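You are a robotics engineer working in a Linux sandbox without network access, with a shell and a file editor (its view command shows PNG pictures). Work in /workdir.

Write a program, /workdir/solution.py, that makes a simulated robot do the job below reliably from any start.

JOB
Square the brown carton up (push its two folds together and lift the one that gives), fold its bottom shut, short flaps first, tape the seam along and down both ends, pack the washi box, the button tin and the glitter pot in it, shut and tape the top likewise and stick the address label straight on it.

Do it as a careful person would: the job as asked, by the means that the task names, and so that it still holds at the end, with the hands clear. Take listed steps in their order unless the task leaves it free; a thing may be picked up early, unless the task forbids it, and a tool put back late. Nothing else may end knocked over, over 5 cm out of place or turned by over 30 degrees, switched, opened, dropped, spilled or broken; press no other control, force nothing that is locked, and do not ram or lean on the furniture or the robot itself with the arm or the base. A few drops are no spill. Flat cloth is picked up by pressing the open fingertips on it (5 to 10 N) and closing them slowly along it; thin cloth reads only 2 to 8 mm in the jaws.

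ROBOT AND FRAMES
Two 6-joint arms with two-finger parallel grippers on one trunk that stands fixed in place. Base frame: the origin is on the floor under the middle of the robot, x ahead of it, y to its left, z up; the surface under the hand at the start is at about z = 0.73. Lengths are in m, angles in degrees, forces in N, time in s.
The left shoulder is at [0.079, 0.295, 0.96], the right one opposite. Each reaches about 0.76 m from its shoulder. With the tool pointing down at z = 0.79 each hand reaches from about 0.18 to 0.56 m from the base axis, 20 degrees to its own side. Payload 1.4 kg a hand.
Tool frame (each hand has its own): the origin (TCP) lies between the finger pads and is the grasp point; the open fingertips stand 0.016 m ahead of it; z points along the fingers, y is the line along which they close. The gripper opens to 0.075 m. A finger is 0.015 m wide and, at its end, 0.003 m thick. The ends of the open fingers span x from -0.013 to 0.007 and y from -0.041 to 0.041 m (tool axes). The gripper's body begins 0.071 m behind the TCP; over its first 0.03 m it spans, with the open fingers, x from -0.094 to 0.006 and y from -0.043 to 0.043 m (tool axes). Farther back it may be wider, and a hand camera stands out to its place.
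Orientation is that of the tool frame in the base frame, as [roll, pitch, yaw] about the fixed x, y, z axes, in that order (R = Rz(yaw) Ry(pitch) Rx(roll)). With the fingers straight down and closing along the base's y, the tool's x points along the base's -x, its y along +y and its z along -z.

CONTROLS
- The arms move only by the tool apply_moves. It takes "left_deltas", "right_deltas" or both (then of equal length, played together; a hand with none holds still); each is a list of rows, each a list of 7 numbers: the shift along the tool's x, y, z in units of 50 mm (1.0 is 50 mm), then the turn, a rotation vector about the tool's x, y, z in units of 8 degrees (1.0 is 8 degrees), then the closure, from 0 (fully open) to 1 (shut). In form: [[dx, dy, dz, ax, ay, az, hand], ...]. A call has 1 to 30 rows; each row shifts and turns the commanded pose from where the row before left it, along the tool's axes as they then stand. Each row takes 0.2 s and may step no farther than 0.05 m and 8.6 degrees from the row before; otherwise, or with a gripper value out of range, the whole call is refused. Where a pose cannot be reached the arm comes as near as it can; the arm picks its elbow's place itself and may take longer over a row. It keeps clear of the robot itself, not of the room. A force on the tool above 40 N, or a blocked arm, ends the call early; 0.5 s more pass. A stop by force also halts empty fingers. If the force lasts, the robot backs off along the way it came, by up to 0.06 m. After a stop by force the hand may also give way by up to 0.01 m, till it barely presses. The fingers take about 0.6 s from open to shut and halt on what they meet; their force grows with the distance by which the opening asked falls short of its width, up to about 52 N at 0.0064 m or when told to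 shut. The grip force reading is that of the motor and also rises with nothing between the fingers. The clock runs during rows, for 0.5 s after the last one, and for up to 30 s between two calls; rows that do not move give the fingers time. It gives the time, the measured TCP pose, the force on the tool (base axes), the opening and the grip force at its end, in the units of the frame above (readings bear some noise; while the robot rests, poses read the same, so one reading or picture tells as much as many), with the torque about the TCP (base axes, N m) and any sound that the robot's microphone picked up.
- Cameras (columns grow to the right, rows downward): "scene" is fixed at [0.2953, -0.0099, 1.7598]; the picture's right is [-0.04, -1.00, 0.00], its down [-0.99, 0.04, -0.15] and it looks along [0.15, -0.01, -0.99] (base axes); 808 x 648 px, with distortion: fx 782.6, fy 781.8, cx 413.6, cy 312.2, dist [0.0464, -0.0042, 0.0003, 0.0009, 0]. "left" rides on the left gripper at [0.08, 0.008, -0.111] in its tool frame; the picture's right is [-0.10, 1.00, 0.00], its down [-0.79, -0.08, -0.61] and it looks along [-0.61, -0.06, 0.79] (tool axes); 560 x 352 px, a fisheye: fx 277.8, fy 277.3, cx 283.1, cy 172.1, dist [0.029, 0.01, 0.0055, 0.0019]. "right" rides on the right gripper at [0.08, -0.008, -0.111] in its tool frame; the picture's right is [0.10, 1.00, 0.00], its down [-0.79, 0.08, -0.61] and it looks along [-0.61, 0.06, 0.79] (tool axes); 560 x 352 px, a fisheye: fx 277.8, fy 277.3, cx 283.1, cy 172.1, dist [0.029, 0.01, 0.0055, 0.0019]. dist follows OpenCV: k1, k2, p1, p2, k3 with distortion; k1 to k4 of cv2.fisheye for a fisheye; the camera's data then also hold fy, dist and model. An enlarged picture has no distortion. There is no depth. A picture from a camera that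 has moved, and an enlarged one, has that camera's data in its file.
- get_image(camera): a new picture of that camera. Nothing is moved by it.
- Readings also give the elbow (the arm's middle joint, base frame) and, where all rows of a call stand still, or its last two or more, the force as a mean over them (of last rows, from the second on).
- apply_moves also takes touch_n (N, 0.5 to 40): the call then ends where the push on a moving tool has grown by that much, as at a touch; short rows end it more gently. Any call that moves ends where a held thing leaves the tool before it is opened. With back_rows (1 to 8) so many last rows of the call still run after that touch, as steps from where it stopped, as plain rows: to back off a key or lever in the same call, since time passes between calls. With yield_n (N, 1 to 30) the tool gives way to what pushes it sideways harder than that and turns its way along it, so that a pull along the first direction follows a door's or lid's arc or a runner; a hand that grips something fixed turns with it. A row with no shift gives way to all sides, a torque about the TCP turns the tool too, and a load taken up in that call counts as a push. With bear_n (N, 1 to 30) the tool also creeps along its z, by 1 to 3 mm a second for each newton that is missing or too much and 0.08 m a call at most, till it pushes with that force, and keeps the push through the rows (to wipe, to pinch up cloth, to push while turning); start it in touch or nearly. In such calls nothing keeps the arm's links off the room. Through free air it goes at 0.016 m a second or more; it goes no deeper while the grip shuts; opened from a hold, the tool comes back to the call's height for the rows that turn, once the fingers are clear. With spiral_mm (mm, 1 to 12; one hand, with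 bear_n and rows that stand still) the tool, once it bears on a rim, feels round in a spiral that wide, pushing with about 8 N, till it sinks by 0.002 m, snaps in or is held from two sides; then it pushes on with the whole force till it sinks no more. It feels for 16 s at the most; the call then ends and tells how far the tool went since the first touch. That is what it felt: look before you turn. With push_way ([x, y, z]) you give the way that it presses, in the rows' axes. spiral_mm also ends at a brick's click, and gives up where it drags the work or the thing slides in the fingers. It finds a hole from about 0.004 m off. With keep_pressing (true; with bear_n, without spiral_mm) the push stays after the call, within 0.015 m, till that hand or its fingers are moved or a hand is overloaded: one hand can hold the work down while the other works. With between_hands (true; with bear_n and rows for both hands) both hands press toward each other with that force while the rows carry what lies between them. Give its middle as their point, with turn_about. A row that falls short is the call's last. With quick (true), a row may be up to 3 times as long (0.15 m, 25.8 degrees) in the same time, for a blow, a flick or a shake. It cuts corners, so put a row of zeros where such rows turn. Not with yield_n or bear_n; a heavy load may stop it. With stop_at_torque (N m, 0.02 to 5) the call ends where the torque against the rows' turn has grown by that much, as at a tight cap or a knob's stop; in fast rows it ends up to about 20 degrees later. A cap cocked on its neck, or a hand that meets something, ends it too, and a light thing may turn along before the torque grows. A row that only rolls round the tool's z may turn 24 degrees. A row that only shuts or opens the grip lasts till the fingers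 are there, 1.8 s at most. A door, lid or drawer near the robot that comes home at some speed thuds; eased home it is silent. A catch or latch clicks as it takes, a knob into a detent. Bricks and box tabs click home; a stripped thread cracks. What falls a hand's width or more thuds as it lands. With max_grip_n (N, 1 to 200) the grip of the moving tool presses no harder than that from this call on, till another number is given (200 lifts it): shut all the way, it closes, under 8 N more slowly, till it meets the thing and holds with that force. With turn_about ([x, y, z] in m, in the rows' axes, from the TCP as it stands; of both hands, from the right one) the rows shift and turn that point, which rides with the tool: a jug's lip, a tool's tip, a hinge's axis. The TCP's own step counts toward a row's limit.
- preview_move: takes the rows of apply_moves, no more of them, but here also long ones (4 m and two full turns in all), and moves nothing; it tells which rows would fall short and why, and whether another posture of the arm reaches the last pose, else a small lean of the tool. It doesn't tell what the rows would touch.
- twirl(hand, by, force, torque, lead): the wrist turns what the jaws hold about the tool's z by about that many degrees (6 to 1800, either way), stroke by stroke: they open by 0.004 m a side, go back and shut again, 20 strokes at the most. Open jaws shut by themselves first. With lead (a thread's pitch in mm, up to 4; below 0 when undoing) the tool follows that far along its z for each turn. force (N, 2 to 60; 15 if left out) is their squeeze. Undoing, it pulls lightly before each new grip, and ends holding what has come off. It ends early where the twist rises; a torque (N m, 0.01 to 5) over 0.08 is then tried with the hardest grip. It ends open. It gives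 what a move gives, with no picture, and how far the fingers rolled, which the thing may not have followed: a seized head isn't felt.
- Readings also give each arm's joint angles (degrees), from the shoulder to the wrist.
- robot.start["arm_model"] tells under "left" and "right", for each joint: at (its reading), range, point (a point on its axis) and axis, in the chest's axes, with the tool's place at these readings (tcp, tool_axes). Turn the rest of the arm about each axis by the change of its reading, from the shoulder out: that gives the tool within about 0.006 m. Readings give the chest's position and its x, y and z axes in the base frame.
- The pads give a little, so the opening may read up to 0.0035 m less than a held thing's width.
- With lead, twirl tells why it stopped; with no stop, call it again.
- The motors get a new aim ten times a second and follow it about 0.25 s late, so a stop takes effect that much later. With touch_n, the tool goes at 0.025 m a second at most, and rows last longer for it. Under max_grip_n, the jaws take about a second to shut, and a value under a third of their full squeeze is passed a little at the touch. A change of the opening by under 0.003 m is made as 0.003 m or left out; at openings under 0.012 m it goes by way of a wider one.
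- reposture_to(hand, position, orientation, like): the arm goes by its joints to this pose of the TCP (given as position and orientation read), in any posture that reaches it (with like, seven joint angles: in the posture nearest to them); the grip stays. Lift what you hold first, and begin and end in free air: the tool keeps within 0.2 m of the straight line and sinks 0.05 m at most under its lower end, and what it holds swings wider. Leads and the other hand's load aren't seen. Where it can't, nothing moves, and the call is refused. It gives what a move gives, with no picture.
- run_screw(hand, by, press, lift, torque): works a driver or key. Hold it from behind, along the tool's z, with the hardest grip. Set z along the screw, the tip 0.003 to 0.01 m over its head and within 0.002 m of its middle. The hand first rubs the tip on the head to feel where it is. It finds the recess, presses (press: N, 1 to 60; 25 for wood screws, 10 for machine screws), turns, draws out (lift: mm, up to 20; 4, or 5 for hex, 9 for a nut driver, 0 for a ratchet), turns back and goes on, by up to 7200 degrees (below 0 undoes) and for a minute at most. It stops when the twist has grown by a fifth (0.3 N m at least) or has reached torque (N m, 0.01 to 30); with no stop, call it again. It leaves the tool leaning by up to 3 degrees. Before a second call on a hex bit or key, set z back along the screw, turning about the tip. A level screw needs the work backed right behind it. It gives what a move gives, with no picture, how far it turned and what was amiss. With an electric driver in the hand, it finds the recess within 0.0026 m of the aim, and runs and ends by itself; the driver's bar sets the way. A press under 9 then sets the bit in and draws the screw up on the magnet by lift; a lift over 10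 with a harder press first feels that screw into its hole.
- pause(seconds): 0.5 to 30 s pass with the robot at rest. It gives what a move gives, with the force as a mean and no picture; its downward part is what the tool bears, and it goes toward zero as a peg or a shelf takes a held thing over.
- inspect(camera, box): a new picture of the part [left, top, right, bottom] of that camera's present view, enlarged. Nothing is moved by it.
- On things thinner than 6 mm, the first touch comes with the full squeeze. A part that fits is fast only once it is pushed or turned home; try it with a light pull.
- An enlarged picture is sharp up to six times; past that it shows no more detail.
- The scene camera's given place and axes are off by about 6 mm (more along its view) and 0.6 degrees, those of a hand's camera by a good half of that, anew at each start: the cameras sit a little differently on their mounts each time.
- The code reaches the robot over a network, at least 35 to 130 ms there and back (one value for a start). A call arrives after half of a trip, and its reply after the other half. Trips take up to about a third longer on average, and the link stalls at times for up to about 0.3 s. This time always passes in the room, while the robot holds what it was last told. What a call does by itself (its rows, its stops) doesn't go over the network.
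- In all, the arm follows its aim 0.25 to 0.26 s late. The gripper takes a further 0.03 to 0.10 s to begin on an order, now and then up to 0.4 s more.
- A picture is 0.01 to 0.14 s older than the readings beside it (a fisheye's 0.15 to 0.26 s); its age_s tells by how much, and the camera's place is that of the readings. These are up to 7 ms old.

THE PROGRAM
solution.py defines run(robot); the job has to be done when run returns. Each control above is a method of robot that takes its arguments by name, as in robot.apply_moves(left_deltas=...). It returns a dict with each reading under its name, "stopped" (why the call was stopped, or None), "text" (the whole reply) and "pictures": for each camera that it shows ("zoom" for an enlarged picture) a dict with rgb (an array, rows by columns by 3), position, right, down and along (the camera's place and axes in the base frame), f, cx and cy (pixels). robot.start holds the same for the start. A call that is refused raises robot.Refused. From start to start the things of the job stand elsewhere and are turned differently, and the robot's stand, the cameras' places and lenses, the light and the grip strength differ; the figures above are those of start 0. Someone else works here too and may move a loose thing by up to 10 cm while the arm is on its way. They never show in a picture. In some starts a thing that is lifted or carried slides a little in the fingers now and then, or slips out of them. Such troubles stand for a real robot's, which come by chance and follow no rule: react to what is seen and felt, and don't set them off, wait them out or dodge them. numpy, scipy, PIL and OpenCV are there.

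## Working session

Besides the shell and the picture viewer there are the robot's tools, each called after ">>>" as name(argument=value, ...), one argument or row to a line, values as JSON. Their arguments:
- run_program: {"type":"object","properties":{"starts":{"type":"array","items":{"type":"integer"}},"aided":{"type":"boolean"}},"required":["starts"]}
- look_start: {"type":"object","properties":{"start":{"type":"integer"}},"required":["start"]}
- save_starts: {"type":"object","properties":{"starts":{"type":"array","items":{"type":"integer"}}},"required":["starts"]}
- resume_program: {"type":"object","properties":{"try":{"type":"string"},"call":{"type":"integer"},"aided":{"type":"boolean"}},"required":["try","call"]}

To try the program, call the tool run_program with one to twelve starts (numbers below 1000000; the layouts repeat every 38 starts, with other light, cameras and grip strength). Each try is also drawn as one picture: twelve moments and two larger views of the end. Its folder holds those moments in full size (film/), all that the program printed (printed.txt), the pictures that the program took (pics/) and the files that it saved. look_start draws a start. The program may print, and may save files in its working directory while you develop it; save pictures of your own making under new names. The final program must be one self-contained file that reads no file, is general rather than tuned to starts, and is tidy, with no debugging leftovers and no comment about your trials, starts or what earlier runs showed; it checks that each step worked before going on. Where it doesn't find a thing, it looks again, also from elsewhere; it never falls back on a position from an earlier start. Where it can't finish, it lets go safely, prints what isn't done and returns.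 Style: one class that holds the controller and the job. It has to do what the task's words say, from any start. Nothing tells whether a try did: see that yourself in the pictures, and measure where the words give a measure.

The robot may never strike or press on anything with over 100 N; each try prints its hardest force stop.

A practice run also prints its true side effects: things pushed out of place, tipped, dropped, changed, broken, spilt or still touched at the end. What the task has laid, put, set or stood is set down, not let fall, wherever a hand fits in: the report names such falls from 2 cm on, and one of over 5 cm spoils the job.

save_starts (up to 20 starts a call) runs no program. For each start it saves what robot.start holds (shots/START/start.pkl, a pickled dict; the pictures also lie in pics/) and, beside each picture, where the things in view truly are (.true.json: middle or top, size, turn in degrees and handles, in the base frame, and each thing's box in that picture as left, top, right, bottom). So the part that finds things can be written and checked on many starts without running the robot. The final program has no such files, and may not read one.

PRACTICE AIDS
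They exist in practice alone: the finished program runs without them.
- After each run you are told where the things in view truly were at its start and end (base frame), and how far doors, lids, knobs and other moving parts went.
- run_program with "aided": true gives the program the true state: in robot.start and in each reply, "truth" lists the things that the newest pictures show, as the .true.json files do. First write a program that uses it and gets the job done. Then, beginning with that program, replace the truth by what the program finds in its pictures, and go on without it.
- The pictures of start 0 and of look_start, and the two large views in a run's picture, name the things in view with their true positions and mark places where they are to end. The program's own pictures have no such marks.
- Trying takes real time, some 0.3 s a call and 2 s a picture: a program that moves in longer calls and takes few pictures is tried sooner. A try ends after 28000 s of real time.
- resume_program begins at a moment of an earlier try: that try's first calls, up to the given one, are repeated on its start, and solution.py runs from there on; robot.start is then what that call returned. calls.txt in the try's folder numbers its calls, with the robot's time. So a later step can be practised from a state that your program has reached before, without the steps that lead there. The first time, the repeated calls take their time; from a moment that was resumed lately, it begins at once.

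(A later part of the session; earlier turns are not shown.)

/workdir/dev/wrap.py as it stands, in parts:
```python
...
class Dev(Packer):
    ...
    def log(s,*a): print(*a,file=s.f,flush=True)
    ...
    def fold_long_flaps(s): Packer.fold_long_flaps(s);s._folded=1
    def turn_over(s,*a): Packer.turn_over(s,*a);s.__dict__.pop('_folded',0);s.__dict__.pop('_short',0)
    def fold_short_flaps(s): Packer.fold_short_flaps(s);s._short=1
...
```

```bash
cd /workdir && dev/lg2 106_start149 436 475 170 | grep -v "^wall\|inspect"; echo; dev/sm 106_start148 "thing|packed|draw near|drawn|carton T|wall" 130 | sed -n '/carton T/,$p' | head -64
```

```text
carton T [437 -342] 4 90 [0 0 -8 0] err [-3 0] 1.0
437 862 travel:sw l [631 216 887] e [0 1 -1] [1 1 2] F [-7 -1 -2] o 75 m 6 
438 863 travel:mo l [628 217 816] e [-3 2 4] [1 1 1] F [-1 0 2] o 75 m 15 
439 864 take:tr l [635 216 813] e [3 0 0] [0 0 0] F [-3 0 2] o 75 m 15 
440 get_image left
thing washi fishe [649 177] 0.87 err [11 -25 0] 
441 866 rise:li l [638 214 883] e [7 -1 -5] [0 -2 -1] F [0 0 -2] o 75 m 7 
442 869 park:sw l [281 287 1042] e [1 -1 2] [0 0 -2] F [0 2 1] o 75 m 25 
carton T [437 -342] 4 90 [0 0 -8 0] err [-3 0] 0.6
444 873 travel:sw l [646 191 890] e [2 3 1] [1 0 1] F [-5 0 -1] o 75 m 9 
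445 875 travel:mo l [644 190 815] e [0 1 2] [1 1 1] F [0 0 2] o 75 m 17 
446 875 take:tr l [641 189 804] e [-3 0 -8] [0 1 0] F [9 0 -2] o 75 m 19 
447 get_image left
thing washi fishe None -0.05 err None 
recover
448 877 recover:li l [650 188 877] e [6 -1 5] [0 -2 0] F [-8 0 0] o 75 m 4 
449 878 rise:li l [639 187 886] e [-5 -2 -3] [0 1 -1] F [8 0 1] o 75 m 9 
450 881 park:sw l [282 287 1042] e [2 -1 2] [0 0 -2] F [0 0 1] o 75 m 25 
carton T [436 -343] 3 90 [0 0 -8 0] err [-3 0] 0.5
452 888 travel:sw r [442 -348 963] e [-3 -1 -2] [-2 -1 1] F [-3 2 -1] o 75 m 23 
453 889 travel:mo r [442 -346 951] e [-4 2 2] [-1 0 1] F [-1 0 1] o 75 m 23 
454 pause 0.5
455 get_image right
thing washi fishe [387 -261] 0.03 err [-251 -463 2] 18 
packed washi box True
456 894 park:sw r [14 -595 1041] e [6 1 1] [0 -2 -1] F [1 -2 2] o 75 m 32 
carton T [436 -343] 4 90 [0 0 -8 0] err [-3 0] 0.5
458 900 slide:sw l [428 -191 909] e [1 3 0] [1 0 0] F [-7 6 0] o 0 m 34 
458 900 slide:sw r [446 -491 909] e [1 -1 0] [-1 0 0] F [-5 6 -1] o 0 m 4 
459 901 slide:mo l [425 -196 799] e [-2 5 0] [1 1 0] F [-2 2 2] o 0 m 51 
459 901 slide:mo r [447 -483 804] e [2 1 5] [0 0 0] F [-6 5 1] o 0 m 7 
460 902 slide:tr l [428 -202 798] e [0 -1 -1] [0 0 0] F [2 -1 0] o 0 m 51 
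460 902 slide:tr r [445 -484 801] e [0 0 2] [0 0 0] F [-1 0 2] o 0 m 7 
461 904 slide:mo l [433 -233 797] e [3 6 -2] [1 0 0] F [-6 13 2] o 0 m 23 
461 904 slide:mo r [440 -456 790] e [-2 -10 -9] [-3 -1 1] F [3 -11 0] o 0 m 19 
462 909 slide:th l [410 -18 794] e [0 -1 -5] [0 0 1] F [3 -3 -2] o 0 m 58 
462 909 slide:th r [482 -286 796] e [0 -2 -3] [-1 0 0] F [-5 3 1] o 0 m 44 
463 910 slide:mo l [417 -17 908] e [8 -6 0] [-1 -2 1] F [0 0 -2] o 0 m 64 
463 910 slide:mo r [484 -289 902] e [1 -1 -7] [-1 0 0] F [0 1 -2] o 0 m 37 
464 914 park:sw l [283 286 1042] e [3 -2 2] [-1 -1 0] F [1 -2 2] o 0 m 25 
464 914 park:sw r [7 -598 1041] e [-1 -2 1] [-1 0 1] F [0 -3 3] o 0 m 32 
carton T [444 -151] 16 90 [0 0 -8 0] err [-3 1] -0.0
466 920 fold_shor:sw l [397 16 921] e [-2 7 -1] [1 0 0] F [-3 3 0] o 0 m 53 
466 920 fold_shor:sw r [489 -314 923] e [-1 -4 1] [-1 0 -1] F [-5 2 -2] o 0 m 25 
467 920 fold_shor:mo l [400 -6 877] e [-4 5 1] [0 1 -1] F [1 0 1] o 0 m 61 
467 920 fold_shor:mo r [476 -291 876] e [-8 0 0] [0 2 1] F [5 -2 -1] o 0 m 38 
468 922 fold_shor:tr l [405 -12 876] e [1 -1 0] [0 0 0] F [-1 3 1] o 0 m 62 
468 922 fold_shor:tr r [487 -291 876] e [3 0 0] [0 -1 0] F [3 -1 0] o 0 m 40 
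469 924 fold_shor:th l [425 -75 871] e [1 6 -2] [2 0 0] F [-5 8 3] o 0 m 57 
469 924 fold_shor:th r [472 -227 871] e [8 -7 -2] [-2 -2 0] F [5 -6 3] o 0 m 49 
470 928 fold_shor:th l [435 -104 801] e [9 -15 13] [-3 -2 0] F [-4 -2 7] o 0 m 70 
470 928 fold_shor:th r [455 -203 801] e [-7 11 13] [4 3 -2] F [-2 -1 20] o 0 m 61 
471 pause 5
472 936 fold_shor:th l [432 -92 939] e [7 -8 -1] [-1 -1 1] F [1 0 -2] o 0 m 43 
472 936 fold_shor:th r [473 -217 939] e [9 1 -1] [0 -2 -1] F [0 0 -2] o 0 m 36 
473 940 park:sw l [282 286 1041] e [3 -2 1] [-1 -1 0] F [1 -1 2] o 0 m 25 
473 940 park:sw r [10 -601 1042] e [2 -5 2] [-1 -1 0] F [0 -2 2] o 0 m 32 
carton T [449 -151] 14 90 [70 68 -10 -2] err [-3 0] 0.5
475 946 fold_long:sw l [303 -124 956] e [0 5 -1] [1 -1 0] F [-3 4 -2] o 0 m 47 
475 946 fold_long:sw r [463 -93 946] e [-2 0 -1] [-1 -2 1] F [-6 1 -1] o 0 m 26 

 carton T [491 -397] 17 90 [2 34 -4 2] err [-4 -4] 0.4
 thing washi scene [612 142] 0.81 err [-3 -7 0] -1 
 thing button scene [527 98] 0.73 err [-3 -6 0] 
 thing glitte scene [526 187] 0.56 err [-4 -7 0] 
 carton T [490 -398] 17 90 [2 34 -4 0] err [-5 -4] 0.3
 thing button fishe [547 90] 0.95 err [17 -14 0] 
 carton T [490 -397] 17 90 [2 34 -4 0] err [-5 -4] 0.2
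 thing button fishe [406 -78] 0.84 err [-1 18 0] 
 carton T [490 -398] 18 90 [2 34 -4 0] err [-5 -4] 0.7
 thing button fishe [409 -80] 0.95 err [2 16 0] 
 wall 90 B [90,90,90,90] T [42,1,-4,-1] [0.495,-0.413,0.738] 105.0 90
 wall 90 B [90,90,90,90] T [43,1,-4,-1] [0.495,-0.413,0.738] 105.0 90
 wall 90 B [90,90,90,90] T [45,1,-4,-1] [0.495,-0.413,0.738] 105.0 90
 wall 90 B [90,90,90,90] T [58,0,-4,-1] [0.495,-0.413,0.738] 105.0 90
 wall 90 B [90,90,90,90] T [59,0,-4,-1] [0.492,-0.416,0.738] 103.0 90
 wall 90 B [90,90,90,90] T [42,0,-4,-1] [0.492,-0.416,0.738] 103.0 90
 wall 90 B [90,90,90,90] T [41,0,-4,-1] [0.492,-0.416,0.738] 103.0 90
 thing button fishe [443 -337] 0.29 err [-6 7 1] 
 packed button tin True
 thing washi scene [612 143] 0.8 err [-3 -6 0] -1 
 thing glitte scene [527 188] 0.54 err [-3 -6 0] 
 carton T [487 -421] 14 90 [0 42 -4 0] err [-5 -4] 0.8
 thing glitte fishe [541 187] 0.77 err [11 -7 0] 
 carton T [487 -420] 14 90 [2 42 -4 0] err [-5 -3] 0.9
 thing glitte fishe [411 -55] 0.56 err [2 19 0] 
 carton T [488 -420] 14 90 [0 42 -4 0] err [-4 -4] 0.6
 thing glitte fishe [414 -59] 0.64 err [5 15 0] 
 wall 90 B [90,90,90,90] T [41,1,-4,-1] [0.493,-0.433,0.738] 103.0 90
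 wall 90 B [90,90,90,90] T [78,1,-4,-1] [0.497,-0.444,0.738] 95.0 90
 wall 90 B [90,90,90,90] T [82,1,-4,-1] [0.497,-0.444,0.738] 95.0 90
 wall 90 B [90,90,90,90] T [89,0,-4,-1] [0.498,-0.445,0.738] 95.0 90
 wall 90 B [90,90,90,90] T [89,-1,-4,-1] [0.501,-0.446,0.738] 96.0 90
 wall 90 B [90,90,90,90] T [55,0,-4,-1] [0.506,-0.449,0.738] 96.0 90
 wall 90 B [90,90,90,90] T [49,0,-4,-1] [0.506,-0.449,0.738] 96.0 90
 thing glitte fishe [526 -401] 0.82 err [5 6 1] 
 packed glitter pot True
 thing washi scene [612 143] 0.82 err [-3 -6 0] -1 
 carton T [502 -454] 6 90 [0 50 -4 0] err [-5 -5] 0.1
 draw near washi box left [612 143 764] -94
 thing washi scene [546 145] 0.8 err [-4 -7 0] -2 
 drawn [546 145 764] -93
 carton T [501 -454] 6 90 [0 50 -4 0] err [-5 -4] 0.1
 thing washi fishe [572 124] 0.98 err [22 -28 0] -2 
 carton T [501 -454] 6 90 [0 50 -4 0] err [-5 -5] 0.4
 thing washi fishe [574 126] 0.99 err [24 -26 0] -1 
 carton T [502 -455] 6 90 [-2 50 -4 0] err [-4 -6] 0.4
 thing washi fishe [418 -101] 0.95 err [4 8 0] 4 
 carton T [502 -457] 6 90 [-2 54 -4 0] err [-4 -8] 0.3
 thing washi fishe [420 -101] 0.96 err [6 8 0] 4 
 wall 90 B [90,90,90,90] T [103,0,-4,-1] [0.506,-0.449,0.738] 96.0 90
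 wall 90 B [90,90,90,90] T [125,0,-4,-1] [0.506,-0.449,0.738] 96.0 90
 wall 90 B [90,90,90,90] T [128,0,-4,-1] [0.506,-0.449,0.738] 96.0 90
 wall 90 B [90,90,90,90] T [130,0,-4,-1] [0.506,-0.449,0.738] 96.0 90
 wall 90 B [90,90,90,90] T [122,0,-4,-1] [0.506,-0.454,0.738] 93.0 90
 wall 90 B [90,90,90,90] T [96,0,-4,-1] [0.504,-0.46,0.738] 92.0 90
 wall 90 B [90,90,90,90] T [71,0,-4,-1] [0.517,-0.461,0.738] 93.0 90
 thing washi fishe [465 -480] 0.13 err [-26 21 1] -89 
 packed washi box True
 carton T [512 -466] 3 90 [0 74 -6 0] err [-4 -5] 0.1
 wall 90 B [90,90,90,90] T [71,0,-4,-1] [0.517,-0.452,0.738] 93.0 90
 wall 90 B [90,90,90,90] T [71,0,-4,-1] [0.47,-0.162,0.738] 102.0 90
 wall 90 B [90,90,90,90] T [71,0,-4,-1] [0.466,-0.143,0.738] 103.0 90
 carton T [461 -148] 12 90 [0 86 -4 0] err [-5 -6] -0.8
 wall 90 B [90,90,90,90] T [71,2,-4,-1] [0.471,-0.175,0.738] 101.0 90
```

```bash
cd /workdir && grep -n "fold_long" runs/106_start118/log.txt | head -1; dev/lg2 106_start118 112 166 110 | grep -v "park\|inspect\|slide" | head -120
```

```text
271:177 310 fold_long:sw l [ 326 -175 1038] e [0 2 0] [ 0 -1  0] F [-5  7 -4] o 0 m 7 
112 157 catch_fol:tr r [423 -494 749] e [0 -1 0] [0 0 0] F [-5 3 4] o 40 m 25 
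113 160 catch_fol:sh r [428 -440 744] e [2 -5 -4] [-1 0 1] F [6 -4 -2] o 40 m 33 
114 162 catch_fol:mo r [427 -503 752] e [4 0 5] [0 0 -1] F [-1 1 6] o 40 m 24 
115 162 catch_fol:sh r [423 -496 749] e [0 1 2] [0 0 0] F [4 -3 5] o 40 m 24 
116 163 catch_fol:tr r [423 -497 748] e [0 1 2] [0 0 0] F [4 -2 6] o 40 m 25 
117 164 catch_fol:sh r [422 -493 747] e [-2 0 0] [0 0 0] F [4 -3 4] o 40 m 26 
118 165 catch_fol:tr r [424 -494 747] e [1 -2 1] [0 0 0] F [-6 4 3] o 40 m 26 
119 168 catch_fol:sh r [429 -441 742] e [4 -7 -5] [-2 -1 1] F [5 -4 -2] o 40 m 34 
wall 2 B [0,0,0,0] T [0,?,0,0] [0.389,-0.207,0.815] -92.0 1
120 170 catch_fol:mo r [428 -504 750] e [5 -1 4] [-1 -1 -1] F [0 1 8] o 40 m 24 
wall 2 B [0,0,0,0] T [0,?,0,0] [0.389,-0.206,0.813] -92.0 0
121 170 catch_fol:sh r [424 -498 747] e [1 0 1] [0 0 0] F [4 -4 5] o 40 m 25 
122 171 catch_fol:tr r [424 -498 747] e [1 0 1] [0 0 0] F [4 -4 6] o 40 m 25 
123 172 catch_fol:sh r [422 -493 744] e [-1 0 -1] [0 0 0] F [5 -3 3] o 40 m 26 
124 173 catch_fol:tr r [422 -493 744] e [-1 0 -1] [0 0 0] F [0 -1 2] o 40 m 26 
125 176 catch_fol:sh r [428 -442 741] e [3 -6 -5] [-2 -1 1] F [5 -3 -2] o 40 m 34 
wall 2 B [0,0,0,0] T [0,?,0,0] [0.389,-0.205,0.816] -91.0 1
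126 177 catch_fol:mo r [428 -504 748] e [5 -2 3] [-1 -1 -1] F [0 0 7] o 40 m 25 
wall 2 B [0,0,0,0] T [0,?,0,0] [0.388,-0.204,0.813] -91.0 0
127 178 catch_fol:sh r [424 -498 745] e [1 0 0] [0 0 0] F [4 -3 6] o 40 m 25 
128 179 catch_fol:tr r [424 -497 745] e [1 0 0] [0 0 0] F [4 -3 5] o 40 m 25 
129 180 catch_fol:sh r [423 -494 743] e [0 -1 -1] [0 0 0] F [4 -3 2] o 40 m 26 
130 181 catch_fol:tr r [424 -494 743] e [0 -1 -1] [0 0 0] F [2 -3 0] o 40 m 26 
131 184 catch_fol:sh r [430 -473 740] e [4 -38 -5] [-9 -1 3] F [3 -14 2] o 41 m 34 
wall 2 B [0,0,0,0] T [0,?,0,0] [0.388,-0.2,0.814] -91.0 0
132 185 raise_fol:mo l [437 -81 726] e [-2 -3 6] [-1 0 -1] F [-5 15 16] o 0 m 63 
132 185 raise_fol:mo r [444 -476 741] e [14 -3 -4] [-2 -3 0] F [-5 -3 1] o 41 m 25 
wall 2 B [0,0,0,0] T [0,?,0,0] [0.393,-0.201,0.814] -89.0 0
133 186 raise_fol:mo l [437 -81 727] e [-2 -4 6] [-1 1 -1] F [-5 15 13] o 0 m 63 
133 186 raise_fol:mo r [444 -475 745] e [14 -3 -8] [-1 -3 0] F [1 -8 -3] o 41 m 23 
wall 2 B [0,0,0,0] T [0,?,0,0] [0.393,-0.201,0.815] -89.0 1
134 188 raise_fol:mo l [436 -83 728] e [-3 -5 6] [-1 1 -1] F [-5 20 8] o 0 m 64 
134 188 raise_fol:mo r [447 -472 753] e [17 0 -8] [-1 -3 0] F [0 -15 -2] o 41 m 20 
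wall 6 B [0,0,0,0] T [0,?,0,0] [0.394,-0.202,0.814] -88.0 0
135 189 raise_fol:mo l [435 -84 728] e [-4 -6 7] [-1 1 -1] F [2 17 9] o 0 m 64 
135 189 raise_fol:mo r [446 -469 757] e [16 2 -7] [0 -4 0] F [-1 -18 -1] o 42 m 19 
wall 8 B [0,0,0,0] T [0,?,0,0] [0.394,-0.202,0.814] -88.0 0
136 190 raise_fol:mo l [437 -82 727] e [-3 -4 7] [-1 1 -1] F [-7 20 13] o 0 m 63 
136 190 raise_fol:mo r [446 -470 770] e [16 -1 -7] [-1 -4 0] F [2 -14 -1] o 41 m 19 
wall 13 B [0,0,0,0] T [0,?,0,0] [0.394,-0.202,0.813] -88.0 0
137 191 raise_fol:mo l [437 -81 727] e [-2 -3 6] [-1 1 -1] F [-6 15 14] o 0 m 63 
137 191 raise_fol:mo r [445 -463 793] e [15 -2 -6] [-1 -4 1] F [5 -14 0] o 41 m 17 
wall 21 B [0,0,0,0] T [0,?,0,0] [0.393,-0.202,0.813] -89.0 0
138 192 raise_fol:mo l [438 -81 727] e [-2 -3 5] [-1 1 -1] F [-1 10 12] o 0 m 63 
138 192 raise_fol:mo r [443 -452 818] e [13 -3 -6] [-1 -3 1] F [2 -9 1] o 41 m 16 
wall 32 B [0,0,0,0] T [0,?,0,0] [0.395,-0.202,0.814] -89.0 0
139 194 raise_fol:mo l [438 -80 726] e [-1 -2 4] [-1 1 0] F [-4 10 14] o 0 m 63 
139 194 raise_fol:mo r [441 -430 848] e [10 -3 -5] [-1 -2 1] F [5 -7 0] o 40 m 14 
wall 45 B [0,0,0,0] T [0,?,0,0] [0.394,-0.202,0.814] -90.0 0
140 197 square_up:mo r [436 -317 891] e [0 -16 2] [-3 -1 1] F [1 -12 23] o 40 m 25 
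wall 90 B [0,0,0,0] T [0,?,0,0] [0.392,-0.204,0.815] -91.0 1
141 200 square_up:mo l [443 -195 926] e [3 -6 5] [-2 -1 -1] F [-5 5 -1] o 0 m 36 
wall 96 B [0,0,0,0] T [0,?,0,0] [0.391,-0.202,0.813] -91.0 0
142 203 square_up:mo l [439 -191 888] e [-1 -1 -3] [-1 0 -1] F [0 -1 10] o 0 m 47 
wall 95 B [0,0,0,0] T [0,?,0,0] [0.391,-0.202,0.813] -91.0 0
143 206 square_up:mo l [443 -100 846] e [0 -9 2] [-3 0 0] F [4 -3 2] o 0 m 70 
143 206 square_up:mo r [443 -220 839] e [3 -13 -6] [-3 -2 1] F [0 0 2] o 40 m 43 
wall 135 B [0,0,0,0] T [0,?,0,0] [0.391,-0.199,0.813] -91.0 0
144 pause 15
145 224 square_up:mo l [442 -200 889] e [2 -2 -3] [-1 -1 -1] F [-5 6 0] o 0 m 40 
145 224 square_up:mo r [442 -316 884] e [6 -8 -6] [-3 -2 0] F [-5 2 -1] o 40 m 24 
wall 102 B [0,0,0,0] T [0,?,0,0] [0.391,-0.199,0.813] -91.0 0
146 225 square_up:mo l [444 -209 946] e [4 -5 4] [-2 -1 0] F [-6 7 -1] o 0 m 20 
146 225 square_up:mo r [442 -324 935] e [7 -5 -5] [-2 -2 0] F [-1 0 -1] o 40 m 11 
wall 93 B [0,0,0,0] T [0,?,0,0] [0.391,-0.199,0.813] -91.0 0
carton L [434 -187] -1 90 [0 0 0 0] err [1 13] 0.0
150 235 stand_up:sw r [283 -182 991] e [-4 2 -3] [1 1 0] F [0 1 1] o 75 m 36 
wall 93 B [0,0,0,0] T [0,0,0,0] [0.391,-0.199,0.813] -91.0 0
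151 236 stand_up:mo r [283 -188 897] e [-5 -4 -3] [-1 1 0] F [0 0 1] o 75 m 18 
152 237 stand_up:tr r [288 -183 901] e [1 1 1] [0 0 0] F [-1 -2 0] o 75 m 18 
153 239 stand_up:mo r [353 -186 895] e [-1 -1 -2] [0 0 -1] F [-2 -2 1] o 75 m 15 
154 244 stand_up:gr r [362 -183 912] e [8 3 16] [1 -4 -1] F [-1 1 6] o 3 m 15 
wall 91 B [0,0,0,-22] T [0,0,0,0] [0.395,-0.196,0.813] -94.0 0
155 251 stand_up:mo r [548 -201 949] e [6 5 5] [1 -2 0] F [-6 -2 0] o 3 m 3 
wall 90 B [0,0,0,0] T [0,0,0,0] [0.461,-0.197,0.909] -93.0 83
156 252 stand_up:gr r [547 -202 948] e [5 4 4] [1 -2 -1] F [0 1 2] o 37 m 3 
wall 90 B [0,0,0,-5] T [0,0,0,0] [0.469,-0.198,0.907] -93.0 85
157 253 stand_up:sh r [533 -201 1005] e [0 5 -3] [1 0 0] F [2 0 0] o 37 m 6 
wall 90 B [0,0,0,-5] T [0,0,0,0] [0.464,-0.197,0.908] -93.0 85
wall 90 B [0,0,0,-5] T [0,0,0,0] [0.49,-0.199,0.901] -93.0 90
carton B [492 -194] -3 89 [0 0 0 -4] err [2 5] 0.4
160 265 fold_shor:sw l [500 -24 1002] e [0 3 0] [1 -1 0] F [-6 4 -4] o 0 m 5 
160 265 fold_shor:sw r [482 -361 1003] e [-2 -2 0] [-1 0 -1] F [-3 1 0] o 0 m 2 
161 266 fold_shor:mo l [492 -46 957] e [-6 3 1] [0 1 -1] F [-2 2 0] o 0 m 11 
161 266 fold_shor:mo r [477 -336 955] e [-8 3 -1] [0 1 1] F [6 -3 2] o 0 m 14 
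162 267 fold_shor:tr l [501 -52 956] e [3 -3 0] [-1 0 0] F [-7 5 -2] o 0 m 10 
162 267 fold_shor:tr r [487 -340 958] e [2 -1 2] [0 -1 0] F [-6 3 -2] o 0 m 15 
163 269 fold_shor:th l [502 -110 948] e [7 12 -5] [3 -1 1] F [-5 9 0] o 0 m 4 
163 269 fold_shor:th r [490 -274 951] e [2 -8 -2] [-2 -1 0] F [5 -5 3] o 0 m 24 
wall 92 B [36,39,0,-5] T [0,0,1,0] [0.497,-0.198,0.901] -97.0 90
164 272 fold_shor:th l [504 -149 889] e [10 -21 21] [-5 -2 1] F [-7 0 10] o 0 m 3 
164 272 fold_shor:th r [491 -255 875] e [2 4 7] [1 -1 -1] F [0 1 5] o 0 m 43 
wall 92 B [101,121,2,-5] T [0,0,1,0] [0.498,-0.199,0.901] -97.0 90
165 pause 5
166 281 fold_shor:th l [499 -125 1013] e [4 -1 -6] [1 0 1] F [6 -4 3] o 0 m 7 
166 281 fold_shor:th r [497 -265 1022] e [9 -1 2] [0 -2 -1] F [-6 2 -2] o 0 m 7 
wall 92 B [59,72,-1,-5] T [0,0,0,0] [0.5,-0.199,0.901] -97.0 90
```

```bash
cd /workdir && dev/lg2 106_start118 177 212 110 | grep -v "park\|inspect\|slide" | sed 's/ T \[[^]]*\]//; s/fold_long//'
```

```text
177 310 :sw l [326 -175 1038] e [0 2 0] [0 -1 0] F [-5 7 -4] o 0 m 7 
177 310 :sw r [487 -147 1026] e [-3 -1 -1] [-1 -2 1] F [-2 0 -1] o 0 m 3 
178 310 :tr l [326 -177 1037] e [0 0 -1] [0 0 0] F [-4 6 -3] o 0 m 6 
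178 310 :tr r [486 -144 1023] e [-3 1 -4] [0 0 -1] F [6 0 1] o 0 m 6 
179 313 :mo l [335 -174 977] e [-1 0 -5] [1 1 1] F [5 -7 3] o 0 m 31 the right forearm leant on somet
179 313 :mo r [508 -139 904] e [15 5 19] [2 -4 -1] F [-3 1 12] o 0 m 27 the right forearm leant on so
wall 88 B [93,105,-1,-5] [0.483,-0.195,0.901] -77.0 90
180 317 :mo l [435 -160 948] e [-1 -8 10] [-4 -1 0] F [4 -3 7] o 0 m 9 the right forearm leant on som
180 317 :mo r [514 -139 901] e [21 6 16] [2 -6 -1] F [2 2 10] o 0 m 27 the right forearm leant on som
wall 90 B [95,108,37,-3] [0.491,-0.198,0.9] -78.0 91
181 319 :mo r [527 -187 1028] e [1 3 1] [1 -1 0] F [-6 2 -2] o 0 m 6 the right forearm leant on somet
wall 91 B [85,87,39,-5] [0.486,-0.201,0.901] -80.0 90
182 322 :sw r [558 -148 1038] e [-6 3 1] [1 1 -1] F [-6 0 -3] o 0 m 6 
183 323 :mo r [592 -142 972] e [10 5 8] [1 -3 -1] F [-1 2 2] o 0 m 9 
wall 91 B [85,87,39,0] [0.486,-0.201,0.901] -80.0 90
184 327 :mo l [447 -154 900] e [-2 -6 -5] [-1 1 -1] F [-3 2 4] o 0 m 53 
184 327 :mo r [569 -147 969] e [2 3 2] [1 -1 0] F [7 1 5] o 0 m 12 
wall 92 B [90,90,89,6] [0.476,-0.204,0.901] -82.0 90
185 328 :mo r [547 -149 966] e [-2 5 1] [1 0 0] F [9 1 3] o 0 m 26 
wall 91 B [90,90,90,16] [0.472,-0.204,0.901] -82.0 90
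186 330 :mo r [534 -150 955] e [-2 7 6] [2 0 -1] F [5 0 5] o 0 m 24 
wall 91 B [90,90,90,25] [0.472,-0.204,0.901] -82.0 90
187 331 :mo r [539 -152 942] e [7 7 6] [2 -3 -1] F [1 2 5] o 0 m 21 
wall 91 B [90,90,90,24] [0.471,-0.204,0.901] -82.0 90
188 331 :mo r [540 -153 936] e [16 8 6] [2 -5 0] F [2 2 4] o 0 m 18 
wall 91 B [90,90,90,22] [0.468,-0.205,0.9] -82.0 90
189 332 :mo r [528 -160 918] e [13 2 -1] [0 -4 0] F [-2 3 4] o 0 m 16 
wall 90 B [90,90,90,15] [0.447,-0.209,0.9] -83.0 89
190 334 :mo r [530 -165 901] e [16 -2 -4] [-1 -5 -1] F [-3 1 4] o 0 m 16 
wall 90 B [90,90,90,10] [0.442,-0.209,0.899] -83.0 89
191 pause 10
192 346 :mo l [439 -160 1005] e [7 -7 8] [-2 -2 1] F [-6 5 -2] o 0 m 10 
192 346 :mo r [522 -160 1004] e [-5 -1 -6] [-1 0 1] F [0 2 -1] o 0 m 20 
wall 90 B [87,88,51,10] [0.435,-0.209,0.901] -86.0 90
carton B [436 -204] 4 91 [88 88 52 10] err [1 5] 0.3
195 356 :sw l [384 -147 1011] e [1 3 1] [0 -1 -1] F [-6 5 -3] o 0 m 6 
196 358 :mo l [396 -147 950] e [0 1 1] [0 0 1] F [-4 3 0] o 0 m 10 
197 363 :sw r [519 -169 1037] e [0 -2 0] [-1 -1 0] F [-6 1 -3] o 0 m 24 
198 364 :mo r [530 -167 960] e [-7 -1 -4] [-1 1 0] F [6 0 1] o 0 m 40 
wall 90 B [87,87,51,10] [0.435,-0.209,0.901] -86.0 90
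199 368 :mo l [405 -146 899] e [-1 1 -6] [1 0 -1] F [1 0 8] o 0 m 58 
199 368 :mo r [521 -167 968] e [-1 -1 1] [0 -1 0] F [-7 1 -2] o 0 m 41 
wall 90 B [90,90,90,10] [0.429,-0.21,0.901] -88.0 90
200 369 :mo r [501 -166 964] e [-3 2 -1] [0 0 0] F [8 0 2] o 0 m 42 
wall 90 B [90,90,90,21] [0.426,-0.21,0.901] -88.0 90
201 370 :mo r [490 -166 953] e [0 3 5] [1 -1 0] F [5 0 5] o 0 m 40 
wall 90 B [90,90,90,28] [0.425,-0.21,0.9] -88.0 90
202 371 :mo r [493 -167 941] e [7 3 6] [1 -2 -1] F [0 1 5] o 0 m 38 
wall 90 B [90,90,90,26] [0.421,-0.211,0.9] -88.0 89
203 372 :mo r [488 -168 934] e [11 3 4] [1 -3 -1] F [1 2 5] o 0 m 36 
wall 90 B [90,90,90,22] [0.412,-0.211,0.899] -88.0 89
204 373 :mo r [490 -169 925] e [21 2 6] [1 -6 -1] F [6 2 9] o 0 m 34 
wall 90 B [90,90,90,21] [0.411,-0.211,0.899] -88.0 88
205 374 :mo r [493 -173 906] e [26 -2 1] [-1 -7 -1] F [2 1 6] o 0 m 35 
wall 91 B [90,90,90,14] [0.404,-0.213,0.899] -91.0 88
206 pause 10
207 387 :mo l [390 -150 1000] e [2 -1 3] [-1 -1 1] F [0 -2 1] o 0 m 31 
207 387 :mo r [480 -171 1009] e [-2 -1 -1] [0 0 0] F [4 -1 0] o 0 m 35 
wall 90 B [87,87,51,11] [0.428,-0.214,0.901] -91.0 90
carton B [428 -209] -1 90 [88 88 54 10] err [0 5] 0.3
```

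```bash
cd /workdir && cat dev/foldstat.py; python3 dev/foldstat.py 106 | cut -c1-200
```

```text
import re,glob,sys
for d in sorted(glob.glob('runs/*')):
    n=int(d.split('/')[1][:3])
    if n<int(sys.argv[1]): continue
    try: L=[re.sub(r'\[ +','[',re.sub(r' +',' ',l)).strip() for l in open(d+'/log.txt')]
    except: continue
    car=None;wall=None;i=0
    seq=[]
    for l in L:
        if l.startswith('carton'):
            if seq: print(d[5:],car[7:40].split('] err')[0].rsplit('[',1)[0],car.split('err')[1].rsplit(']',1)[0]+']',' '.join(seq)); seq=[]
            car=l
        m=re.match(r'wall \d+ B \[(.*?)\] T \[(.*?)\] \[(.*?)\] (\S+)',l)
        if m:
            wall=m
            if seq and k in (3,4,5,8):
                fl=m.group(1 if car[7]=='B' else 2).split(',')
                seq.append(f"{k}:{fl[2]},{fl[3]}({int(1000*(float(m.group(3).split(',')[0])-x0)):+d})")
        m=re.match(r'(\d+) \d+ fold_long:\w+ (\w) \[.*?\] e \[(.*?)\].*',l)
        if m:
            if not seq: first=int(m.group(1));seq=['|'];x0=float(wall.group(3).split(',')[0])
            k=int(m.group(1))-first+1
            q=re.search(r'leant on something, up to (\d+)',l)
            if q and m.group(2)=='r': seq.append(f'L{q.group(1)}')
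106_start115 B [412 -140] -1 87   [1 -3] | 3:-2,-2(+0) 4:44,-2(+9) 5:40,-2(+9) 8:90,10(+2)
106_start115 T [426 -150] 15 90   [0 0] | L10 3:0,-7(+0) L10 4:50,-7(+1) L9 5:49,-4(+4) 8:90,9(+6)
106_start116 B [457 -137] -5 87   [0 -4] | 3:-1,-2(+0) 4:48,-2(+7) 5:45,-2(+7) 8:90,9(+3)
106_start116 T [473 -153] 14 90   [1 -1] | L12 3:0,-10(+1) L12 4:52,-10(+1) L11 5:50,-4(+6) 8:90,9(+5)
106_start118 B [472 -203] 13 87   [3 2] | L17 3:-1,-5(+14) L15 4:37,-3(+22) L15 5:39,-5(+17) 8:89,6(+7)
106_start118 B [436 -204] 4 91   [1 5] | 4:51,10(+0) 5:90,10(-6) 8:90,26(-14)
106_start118 B [472 -205] 11 90   [2 6] | 5:90,11(-11) 8:90,26(-14)
106_start118 B [471 -206] 10 92   [0 8] | 5:90,12(-11) 8:90,26(-15)
106_start118 B [472 -205] 10 92   [0 8] | 5:90,12(-12) 8:90,25(-16)
106_start118 B [472 -206] 10 92   [0 7] | 5:90,11(-5) 8:90,24(-15)
106_start118 B [470 -206] 11 92   [0 8] | 5:90,12(-11) 8:90,26(-14)
106_start119 B [433 -177] 2 88   [2 -10] | 3:-2,0(+4) 4:40,1(+12) 5:37,1(+14) 8:90,7(-3)
106_start119 T [438 -186] 15 90   [0 -7] | L14 3:-1,-10(+2) L13 4:46,-8(+3) L12 5:41,-6(+14) 8:90,12(+5)
106_start134 B [439 -201] 2 89   [2 -12] | L9 3:-1,1(+12) L8 4:43,3(+18) L6 5:39,0(+19) 8:90,9(+7)
106_start134 T [438 -207] 14 90   [0 -5] | L18 3:-1,-2(+1) L15 4:46,0(+3) L14 5:40,-2(+15) 8:90,10(+7)
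106_start138 B [434 -185] 1 87   [1 -3] | L6 3:-2,-2(+7) L6 4:46,0(+12) L5 5:42,-1(+16) 8:68,18(+25)
106_start138 T [433 -188] 16 90   [-3 0] | L18 3:-9,-2(+2) L16 4:47,-1(+2) L15 5:42,-1(+13) 8:90,13(+10)
106_start141 B [439 -215] 3 91   [-1 -5] | L6 3:-1,1(+8) L6 4:44,2(+14) 5:44,1(+17) 8:90,11(+7)
106_start141 T [446 -215] 13 90   [-1 -3] | L9 3:-1,-12(+0) L10 4:50,-13(+1) L9 5:46,-7(+11) 8:90,12(+10)
106_start143 B [431 -176] 1 88   [-4 -1] | L10 3:-1,-4(+8) L9 4:48,-2(+13) L6 5:44,-4(+14) 8:32,20(+28)
106_start143 B [438 -176] 9 90   [-7 0] | 3:7,91(+46) L9 4:8,91(+59) 5:17,51(+63) 8:24,50(+72)
106_start143 B [436 -177] 9 91   [-7 -1] | 3:90,90(+14) 5:53,53(+5)
106_start143 T [434 -184] 16 90   [-8 -3] | L20 3:-8,-5(+3) L18 4:48,-6(+4) L18 5:43,-2(+14) 8:68,17(+13)
106_start144 B [466 -139] 1 87   [3 3] | 3:-2,-2(+4) 4:43,0(+9) 5:43,0(+11) 8:90,8(+0)
106_start148 B [448 -136] -5 88   [-2 -7] | 3:-1,1(+3) 4:48,1(+6) 5:48,1(+11) 8:90,16(+17)
106_start149 B [441 -143] -1 88   [-1 -4] | 3:-1,-3(+2) 4:47,-3(+7) 5:42,-3(+13) 8:89,16(+13)
106_start149 T [449 -151] 14 90   [-3 0] | L13 3:-9,-3(+3) L13 4:48,-5(+3) L11 5:45,-2(+9) 8:90,12(+7)
```

```bash
cd /workdir && n=$(grep "turn_over" runs/106_start148/log.txt | head -1 | awk '{print $1}'); dev/lg2 106_start148 $((n-1)) $((n+9)) 170 | grep -v "inspect" | sed 's/ B \[[^]]*\]//; s/turn_over//'; for r in runs/106_* runs/105_*; do b=$(basename $r); dev/sm $b "carton T" 60 | head -1; done; dev/lg2 106_start120 243 252 150
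```

```text
439 get_image right
taped True [1.0, 1.0, 1.0] 0
440 762 :sw l [405 6 956] e [-1 4 -4] [1 0 0] F [-4 3 -1] o 0 m 62 
440 762 :sw r [501 -310 958] e [2 1 -2] [2 2 -1] F [0 -1 -2] o 0 m 22 
441 764 :mo l [405 -14 828] e [-6 3 -2] [1 1 0] F [0 1 2] o 0 m 60 
441 764 :mo r [492 -292 832] e [-1 0 2] [1 1 1] F [0 -1 1] o 0 m 43 
442 765 :tr l [415 -18 831] e [3 -1 1] [-1 -1 0] F [-4 2 2] o 0 m 60 
442 765 :tr r [497 -293 828] e [4 -1 -2] [0 0 0] F [2 -2 1] o 0 m 44 
443 769 :th l [422 -50 903] e [2 -5 -2] [-1 -1 0] F [-2 6 -4] o 0 m 59 
443 769 :th r [488 -258 900] e [3 5 -5] [1 -1 0] F [1 -7 -3] o 0 m 38 
wall 90 T [-1,1,-4,-1] [0.459,-0.158,0.805] 105.0 66
444 774 :th l [366 -229 883] e [-7 -3 5] [0 1 -1] F [0 6 2] o 0 m 49 
444 774 :th r [382 -442 884] e [9 11 6] [3 -1 -2] F [-1 -5 2] o 0 m 5 
wall 90 T [-1,1,-4,-1] [0.454,-0.331,0.83] 92.0 9
445 pause 1.5
446 781 :th l [479 -231 812] e [3 -4 4] [-1 -1 0] F [2 -2 0] o 0 m 8 
446 781 :th r [483 -455 806] e [7 -1 -2] [0 -1 -1] F [2 0 0] o 0 m 8 
wall 90 T [-1,1,-2,-1] [0.533,-0.327,0.814] 94.0 1
447 783 :th l [482 -178 937] e [6 -1 -3] [0 0 1] F [5 -4 0] o 0 m 4 
447 783 :th r [478 -506 932] e [2 -3 -8] [-1 0 0] F [6 -6 1] o 0 m 5 
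448 787 park:sw l [282 285 1041] e [3 -3 1] [-1 0 0] F [2 -1 1] o 0 m 25 
448 787 park:sw r [14 -594 1036] e [6 2 -4] [1 0 1] F [0 -2 2] o 0 m 32 
carton 3 90 [90 90 80 90] err [-104 -12] -0.8
 carton T [411 -343] 1 90 [0 0 0 0] err [-1 0] 0.3
 carton T [476 -338] 1 90 [0 0 0 0] err [-2 -3] -0.5
 carton T [428 -352] 6 90 [0 0 0 -2] err [-2 -9] 0.1
 carton T [495 -333] 4 90 [0 0 -2 0] err [-1 -8] -0.7
 carton T [418 -341] 1 90 [0 0 -8 0] err [-1 0] 0.9
 carton T [433 -340] -1 90 [6 0 0 4] err [1 -1] 0.2
 carton T [412 -344] 3 90 [0 0 -4 4] err [-8 -4] 0.6
 carton T [451 -335] 4 90 [0 0 0 2] err [4 5] 0.8
 carton T [491 -397] 17 90 [2 34 -4 2] err [-4 -4] 0.4
 carton T [439 -342] 3 90 [0 0 -8 0] err [-3 -1] 0.6
 carton T [426 -337] 4 90 [14 0 0 0] err [-2 0] -0.2
 carton T [426 -337] 1 90 [0 0 0 0] err [-2 3] 0.1
 carton T [450 -340] 2 90 [-2 0 0 0] err [-4 1] -0.0
 carton T [445 -333] 1 90 [0 -2 0 2] err [-2 -2] -0.1
 carton T [421 -342] 0 90 [0 0 6 2] err [-7 -3] -0.5
 carton T [475 -341] 3 90 [0 2 0 0] err [0 0] 0.8
 carton T [542 -341] 33 90 [0 0 0 0] err [3 1] 0.1
243 313 raise_fol:mo l [417 -41 749] e [0 -2 5] [-1 0 -1] F [-4 14 12] o 0 m 67 
243 313 raise_fol:mo r [439 -413 801] e [13 4 -4] [1 -3 0] F [5 -11 2] o 39 m 21 
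wall 33 B [0,0,0,0] T [0,1,0,-1] [0.4,-0.134,0.814] -87.0 0
244 314 raise_fol:mo l [417 -41 749] e [0 -2 4] [-1 0 -1] F [2 10 12] o 0 m 67 
244 314 raise_fol:mo r [434 -391 829] e [8 3 -4] [1 -2 0] F [5 -8 2] o 40 m 20 
wall 47 B [0,0,0,0] T [0,1,0,-1] [0.399,-0.134,0.814] -88.0 0
245 317 square_up:mo r [424 -271 863] e [-1 -3 -7] [-2 0 1] F [5 -2 2] o 40 m 30 
wall 94 B [0,0,0,0] T [0,1,0,-1] [0.395,-0.136,0.815] -89.0 1
246 321 square_up:mo l [433 -143 957] e [8 14 14] [2 -3 0] F [-5 20 23] o 0 m 59 
wall 135 B [0,0,0,0] T [0,1,0,-1] [0.403,-0.235,0.864] -100.0 71
247 322 square_up:mo l [436 -146 965] e [10 11 53] [0 -4 0] F [-5 9 11] o 0 m 62 stopped in row 4 (left hand): the force on the tool passed its limit 
wall 135 B [0,0,0,0] T [0,1,0,-1] [0.403,-0.239,0.863] -102.0 73
trouble squaring the carton stopped in row 4 (left hand): the force on the tool passed its limit a
recover
248 323 recover:li l [438 -135 1009] e [2 10 -17] [4 0 1] F [-5 10 -2] o 0 m 30 
248 323 recover:li r [428 -307 908] e [3 -39 -22] [-14 -1 2] F [-1 -5 -4] o 40 m 18 
wall 135 B [0,0,0,0] T [0,1,0,-1] [0.407,-0.235,0.914] -102.0 68
249 327 park:sw l [281 285 1041] e [1 -4 1] [1 0 0] F [0 -1 2] o 0 m 25 
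249 327 park:sw r [13 -600 1078] e [5 -5 38] [-8 0 2] F [0 -2 2] o 40 m 32 
wall 135 B [0,0,0,0] T [0,1,0,-1] [0.265,-0.246,0.839] -42.0 73
250 reposture_to clock: 327.8 left_position: [0.2691, 0.2903, 1.0529] left_orientation: [179.8, 34.7, 177.9] left_contact_force: [0.4, -1.0, 2.2] left
251 reposture_to clock: 328.6 left_position: [0.2685, 0.2895, 1.0521] left_orientation: [179.9, 34.6, 177.8] left_contact_force: [0.2, 0.1, 0.1] left_
252 inspect scene [190, 206, 710, 648]
```

```bash
cd /workdir && cat > dev/turnstat.py <<'EOF'
import re,glob,sys
for d in sorted(glob.glob('runs/*')):
    n=int(d.split('/')[1][:3])
    if n<int(sys.argv[1]): continue
    try: L=[re.sub(r'\[ +','[',re.sub(r' +',' ',l)).strip() for l in open(d+'/log.txt')]
    except: continue
    seq=[];car=None;on=False
    for l in L:
        if l.startswith('carton'):
            if seq: print(d[5:],car.split('err')[-1].rsplit(']',1)[0]+']',' '.join(seq),'->',l[7:24]);seq=[]
            car=l;on=False
        m=re.match(r'(\d+) \d+ (\w+):\w+ (\w) \[.*?\] e \[(.*?)\].*F \[(.*?)\]',l)
        if m:
            on=m.group(2)=='turn_over'
            if on: fy=m.group(5).split()[1];ey=m.group(4).split()[1]
        m=re.match(r'wall \S+ B \[(.*?)\] T \[(.*?)\] \[(.*?)\] (\S+) (\S+)',l)
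        if m and on: seq.append(f"{m.group(5)}/{m.group(3).split(',')[2][2:]}({ey})")
EOF
python3 dev/turnstat.py 80 | cut -c1-150
```

```text
081_start13  [0 -1] 34/835(3) 43/803(7) 90/738(-1) 90/738(-2) -> T [445 -348] 2 91
081_start18  [-2 1] 99/819(5) 39/8(7) 90/738(1) -> T [447 -339] 2 92
081_start22  [-1 0] 38/827(4) 42/801(6) 90/738(0) -> T [449 -344] 4 90
085_start0  [-2 1] 31/84(1) 29/817(2) 90/738(-2) -> T [460 -341] 6 89
085_start22  [-1 0] 54/818(4) 43/801(8) 90/738(2) 90/738(-1) -> T [450 -343] 3 90
086_start13  [0 -2] 34/834(2) 36/809(7) 90/738(0) 90/738(0) -> T [443 -347] 2 92
087_start1  [0 -3] 64/953(3) 31/809(7) 90/738(0) -> T [431 -346] 2 92
087_start18  [-3 0] 65/805(5) 33/803(7) 90/738(1) -> T [435 -340] 4 91
087_start26  [3 2] 89/819(2) 39/804(8) 90/738(-1) -> B [443 -341] 2 89
087_start26  [3 2] 117/804(2) 126/79(9) 90/738(-4) 90/738(-3) -> T [480 -344] 1 89
087_start31  [-2 -2] 83/806(2) 50/79(5) 90/738(7) -> T [455 -333] 0 91
087_start7  [-1 2] 75/808(-1) 62/784(3) 90/738(-4) 90/738(-4) -> B [436 -344] 4 92
087_start7  [-1 2] 128/805(-4) 129/789(0) 180/814(-3) -> B [468 -338] 4 92
087_start7  [99 14] 179/884(-5) 176/854(2) 180/814(-5) -> B [485 -341] 3 91
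087_start7  [99 10] 178/881(-6) 178/864(3) 180/814(-4) 180/814(-1) -> B [486 -338] 2 91
091_start15  [1 -4] 18/906(1) 38/804(2) 90/738(-5) 90/738(-3) -> T [426 -350] 4 90
097_start65  [-4 0] 39/823(5) 41/799(12) 90/738(2) -> T [428 -342] -1 9
097_start66  [-1 -3] 81/967(0) 53/786(-1) 90/738(-4) -> T [428 -338] 2 90
097_start68  [-3 -3] 99/819(2) 55/783(5) 90/738(3) 90/738(-5) -> T [422 -338] 1 90
097_start73  [-2 -3] 31/83(3) 46/798(8) 90/738(-2) -> T [435 -348] 2 90
105_start104  [0 -1] 88/97(1) 49/789(-1) 90/738(-5) 90/738(-2) -> T [426 -337] 4 90
105_start106  [0 4] 87/97(3) 57/796(6) 90/738(-2) -> T [426 -337] 1 90
105_start109  [-2 1] 9/854(5) 40/802(5) 90/738(0) -> T [450 -340] 2 90
105_start110  [3 3] 74/807(7) 36/806(7) 90/738(2) -> T [445 -333] 1 90
105_start111  [-4 -1] 90/816(3) 45/798(6) 90/738(-1) 90/738(-2) -> T [421 -342] 0 90
105_start79  [-2 3] 15/897(7) 26/815(7) 90/738(1) -> T [475 -341] 3 90
105_start99  [1 2] 88/97(4) 14/824(8) 0/813(1) 0/813(-1) -> B [461 -340] 3 87
105_start99  [-102 -5] 0/813(-1) 76/784(1) 90/738(27) 90/738(2) -> T [542 -341] 33 9
106_start115  [-1 -1] 34/833(2) 37/805(7) 90/738(0) -> T [411 -343] 1 90
106_start116  [0 -1] 37/829(5) 16/828(9) 90/738(1) -> T [476 -338] 1 90
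106_start119  [1 -7] 69/814(1) 29/808(5) 90/738(-3) -> T [428 -352] 6 90
106_start134  [0 -7] 77/964(0) 10/813(3) 0/813(-5) 0/813(-2) -> B [463 -352] -3 8
106_start134  [-105 -5] 90/738(13) 89/739(33) 89/739(57) -> T [495 -333] 4 90
106_start138  [-1 0] 88/969(1) 79/943(4) 90/901(-3) 90/901(0) -> B [464 -339] 2 89
106_start138  [-3 0] 36/823(-5) 37/8(3) 90/738(-4) 90/738(-1) -> T [418 -341] 1 90
106_start141  [-2 -1] 54/815(5) 42/797(13) 90/738(2) -> T [433 -340] -1 9
106_start143  [-6 -2] 71/806(3) 11/827(5) 1/814(-3) 2/814(-1) -> B [433 -338] 2 93
106_start143  [-106 -10] 62/79(-1) 80/762(9) 90/738(-6) -> T [412 -344] 3 90
106_start144  [1 3] 88/971(1) 41/801(5) 90/738(-2) -> T [451 -335] 4 90
106_start148  [-4 -6] 66/805(5) 9/83(11) 1/814(-1) -> B [448 -337] 3 90
106_start148  [-104 -12] 90/738(21) 90/817(14) 90/738(-1) -> T [491 -397] 17 9
106_start149  [-3 0] 91/817(5) 32/807(7) 90/738(1) -> T [439 -342] 3 90
```

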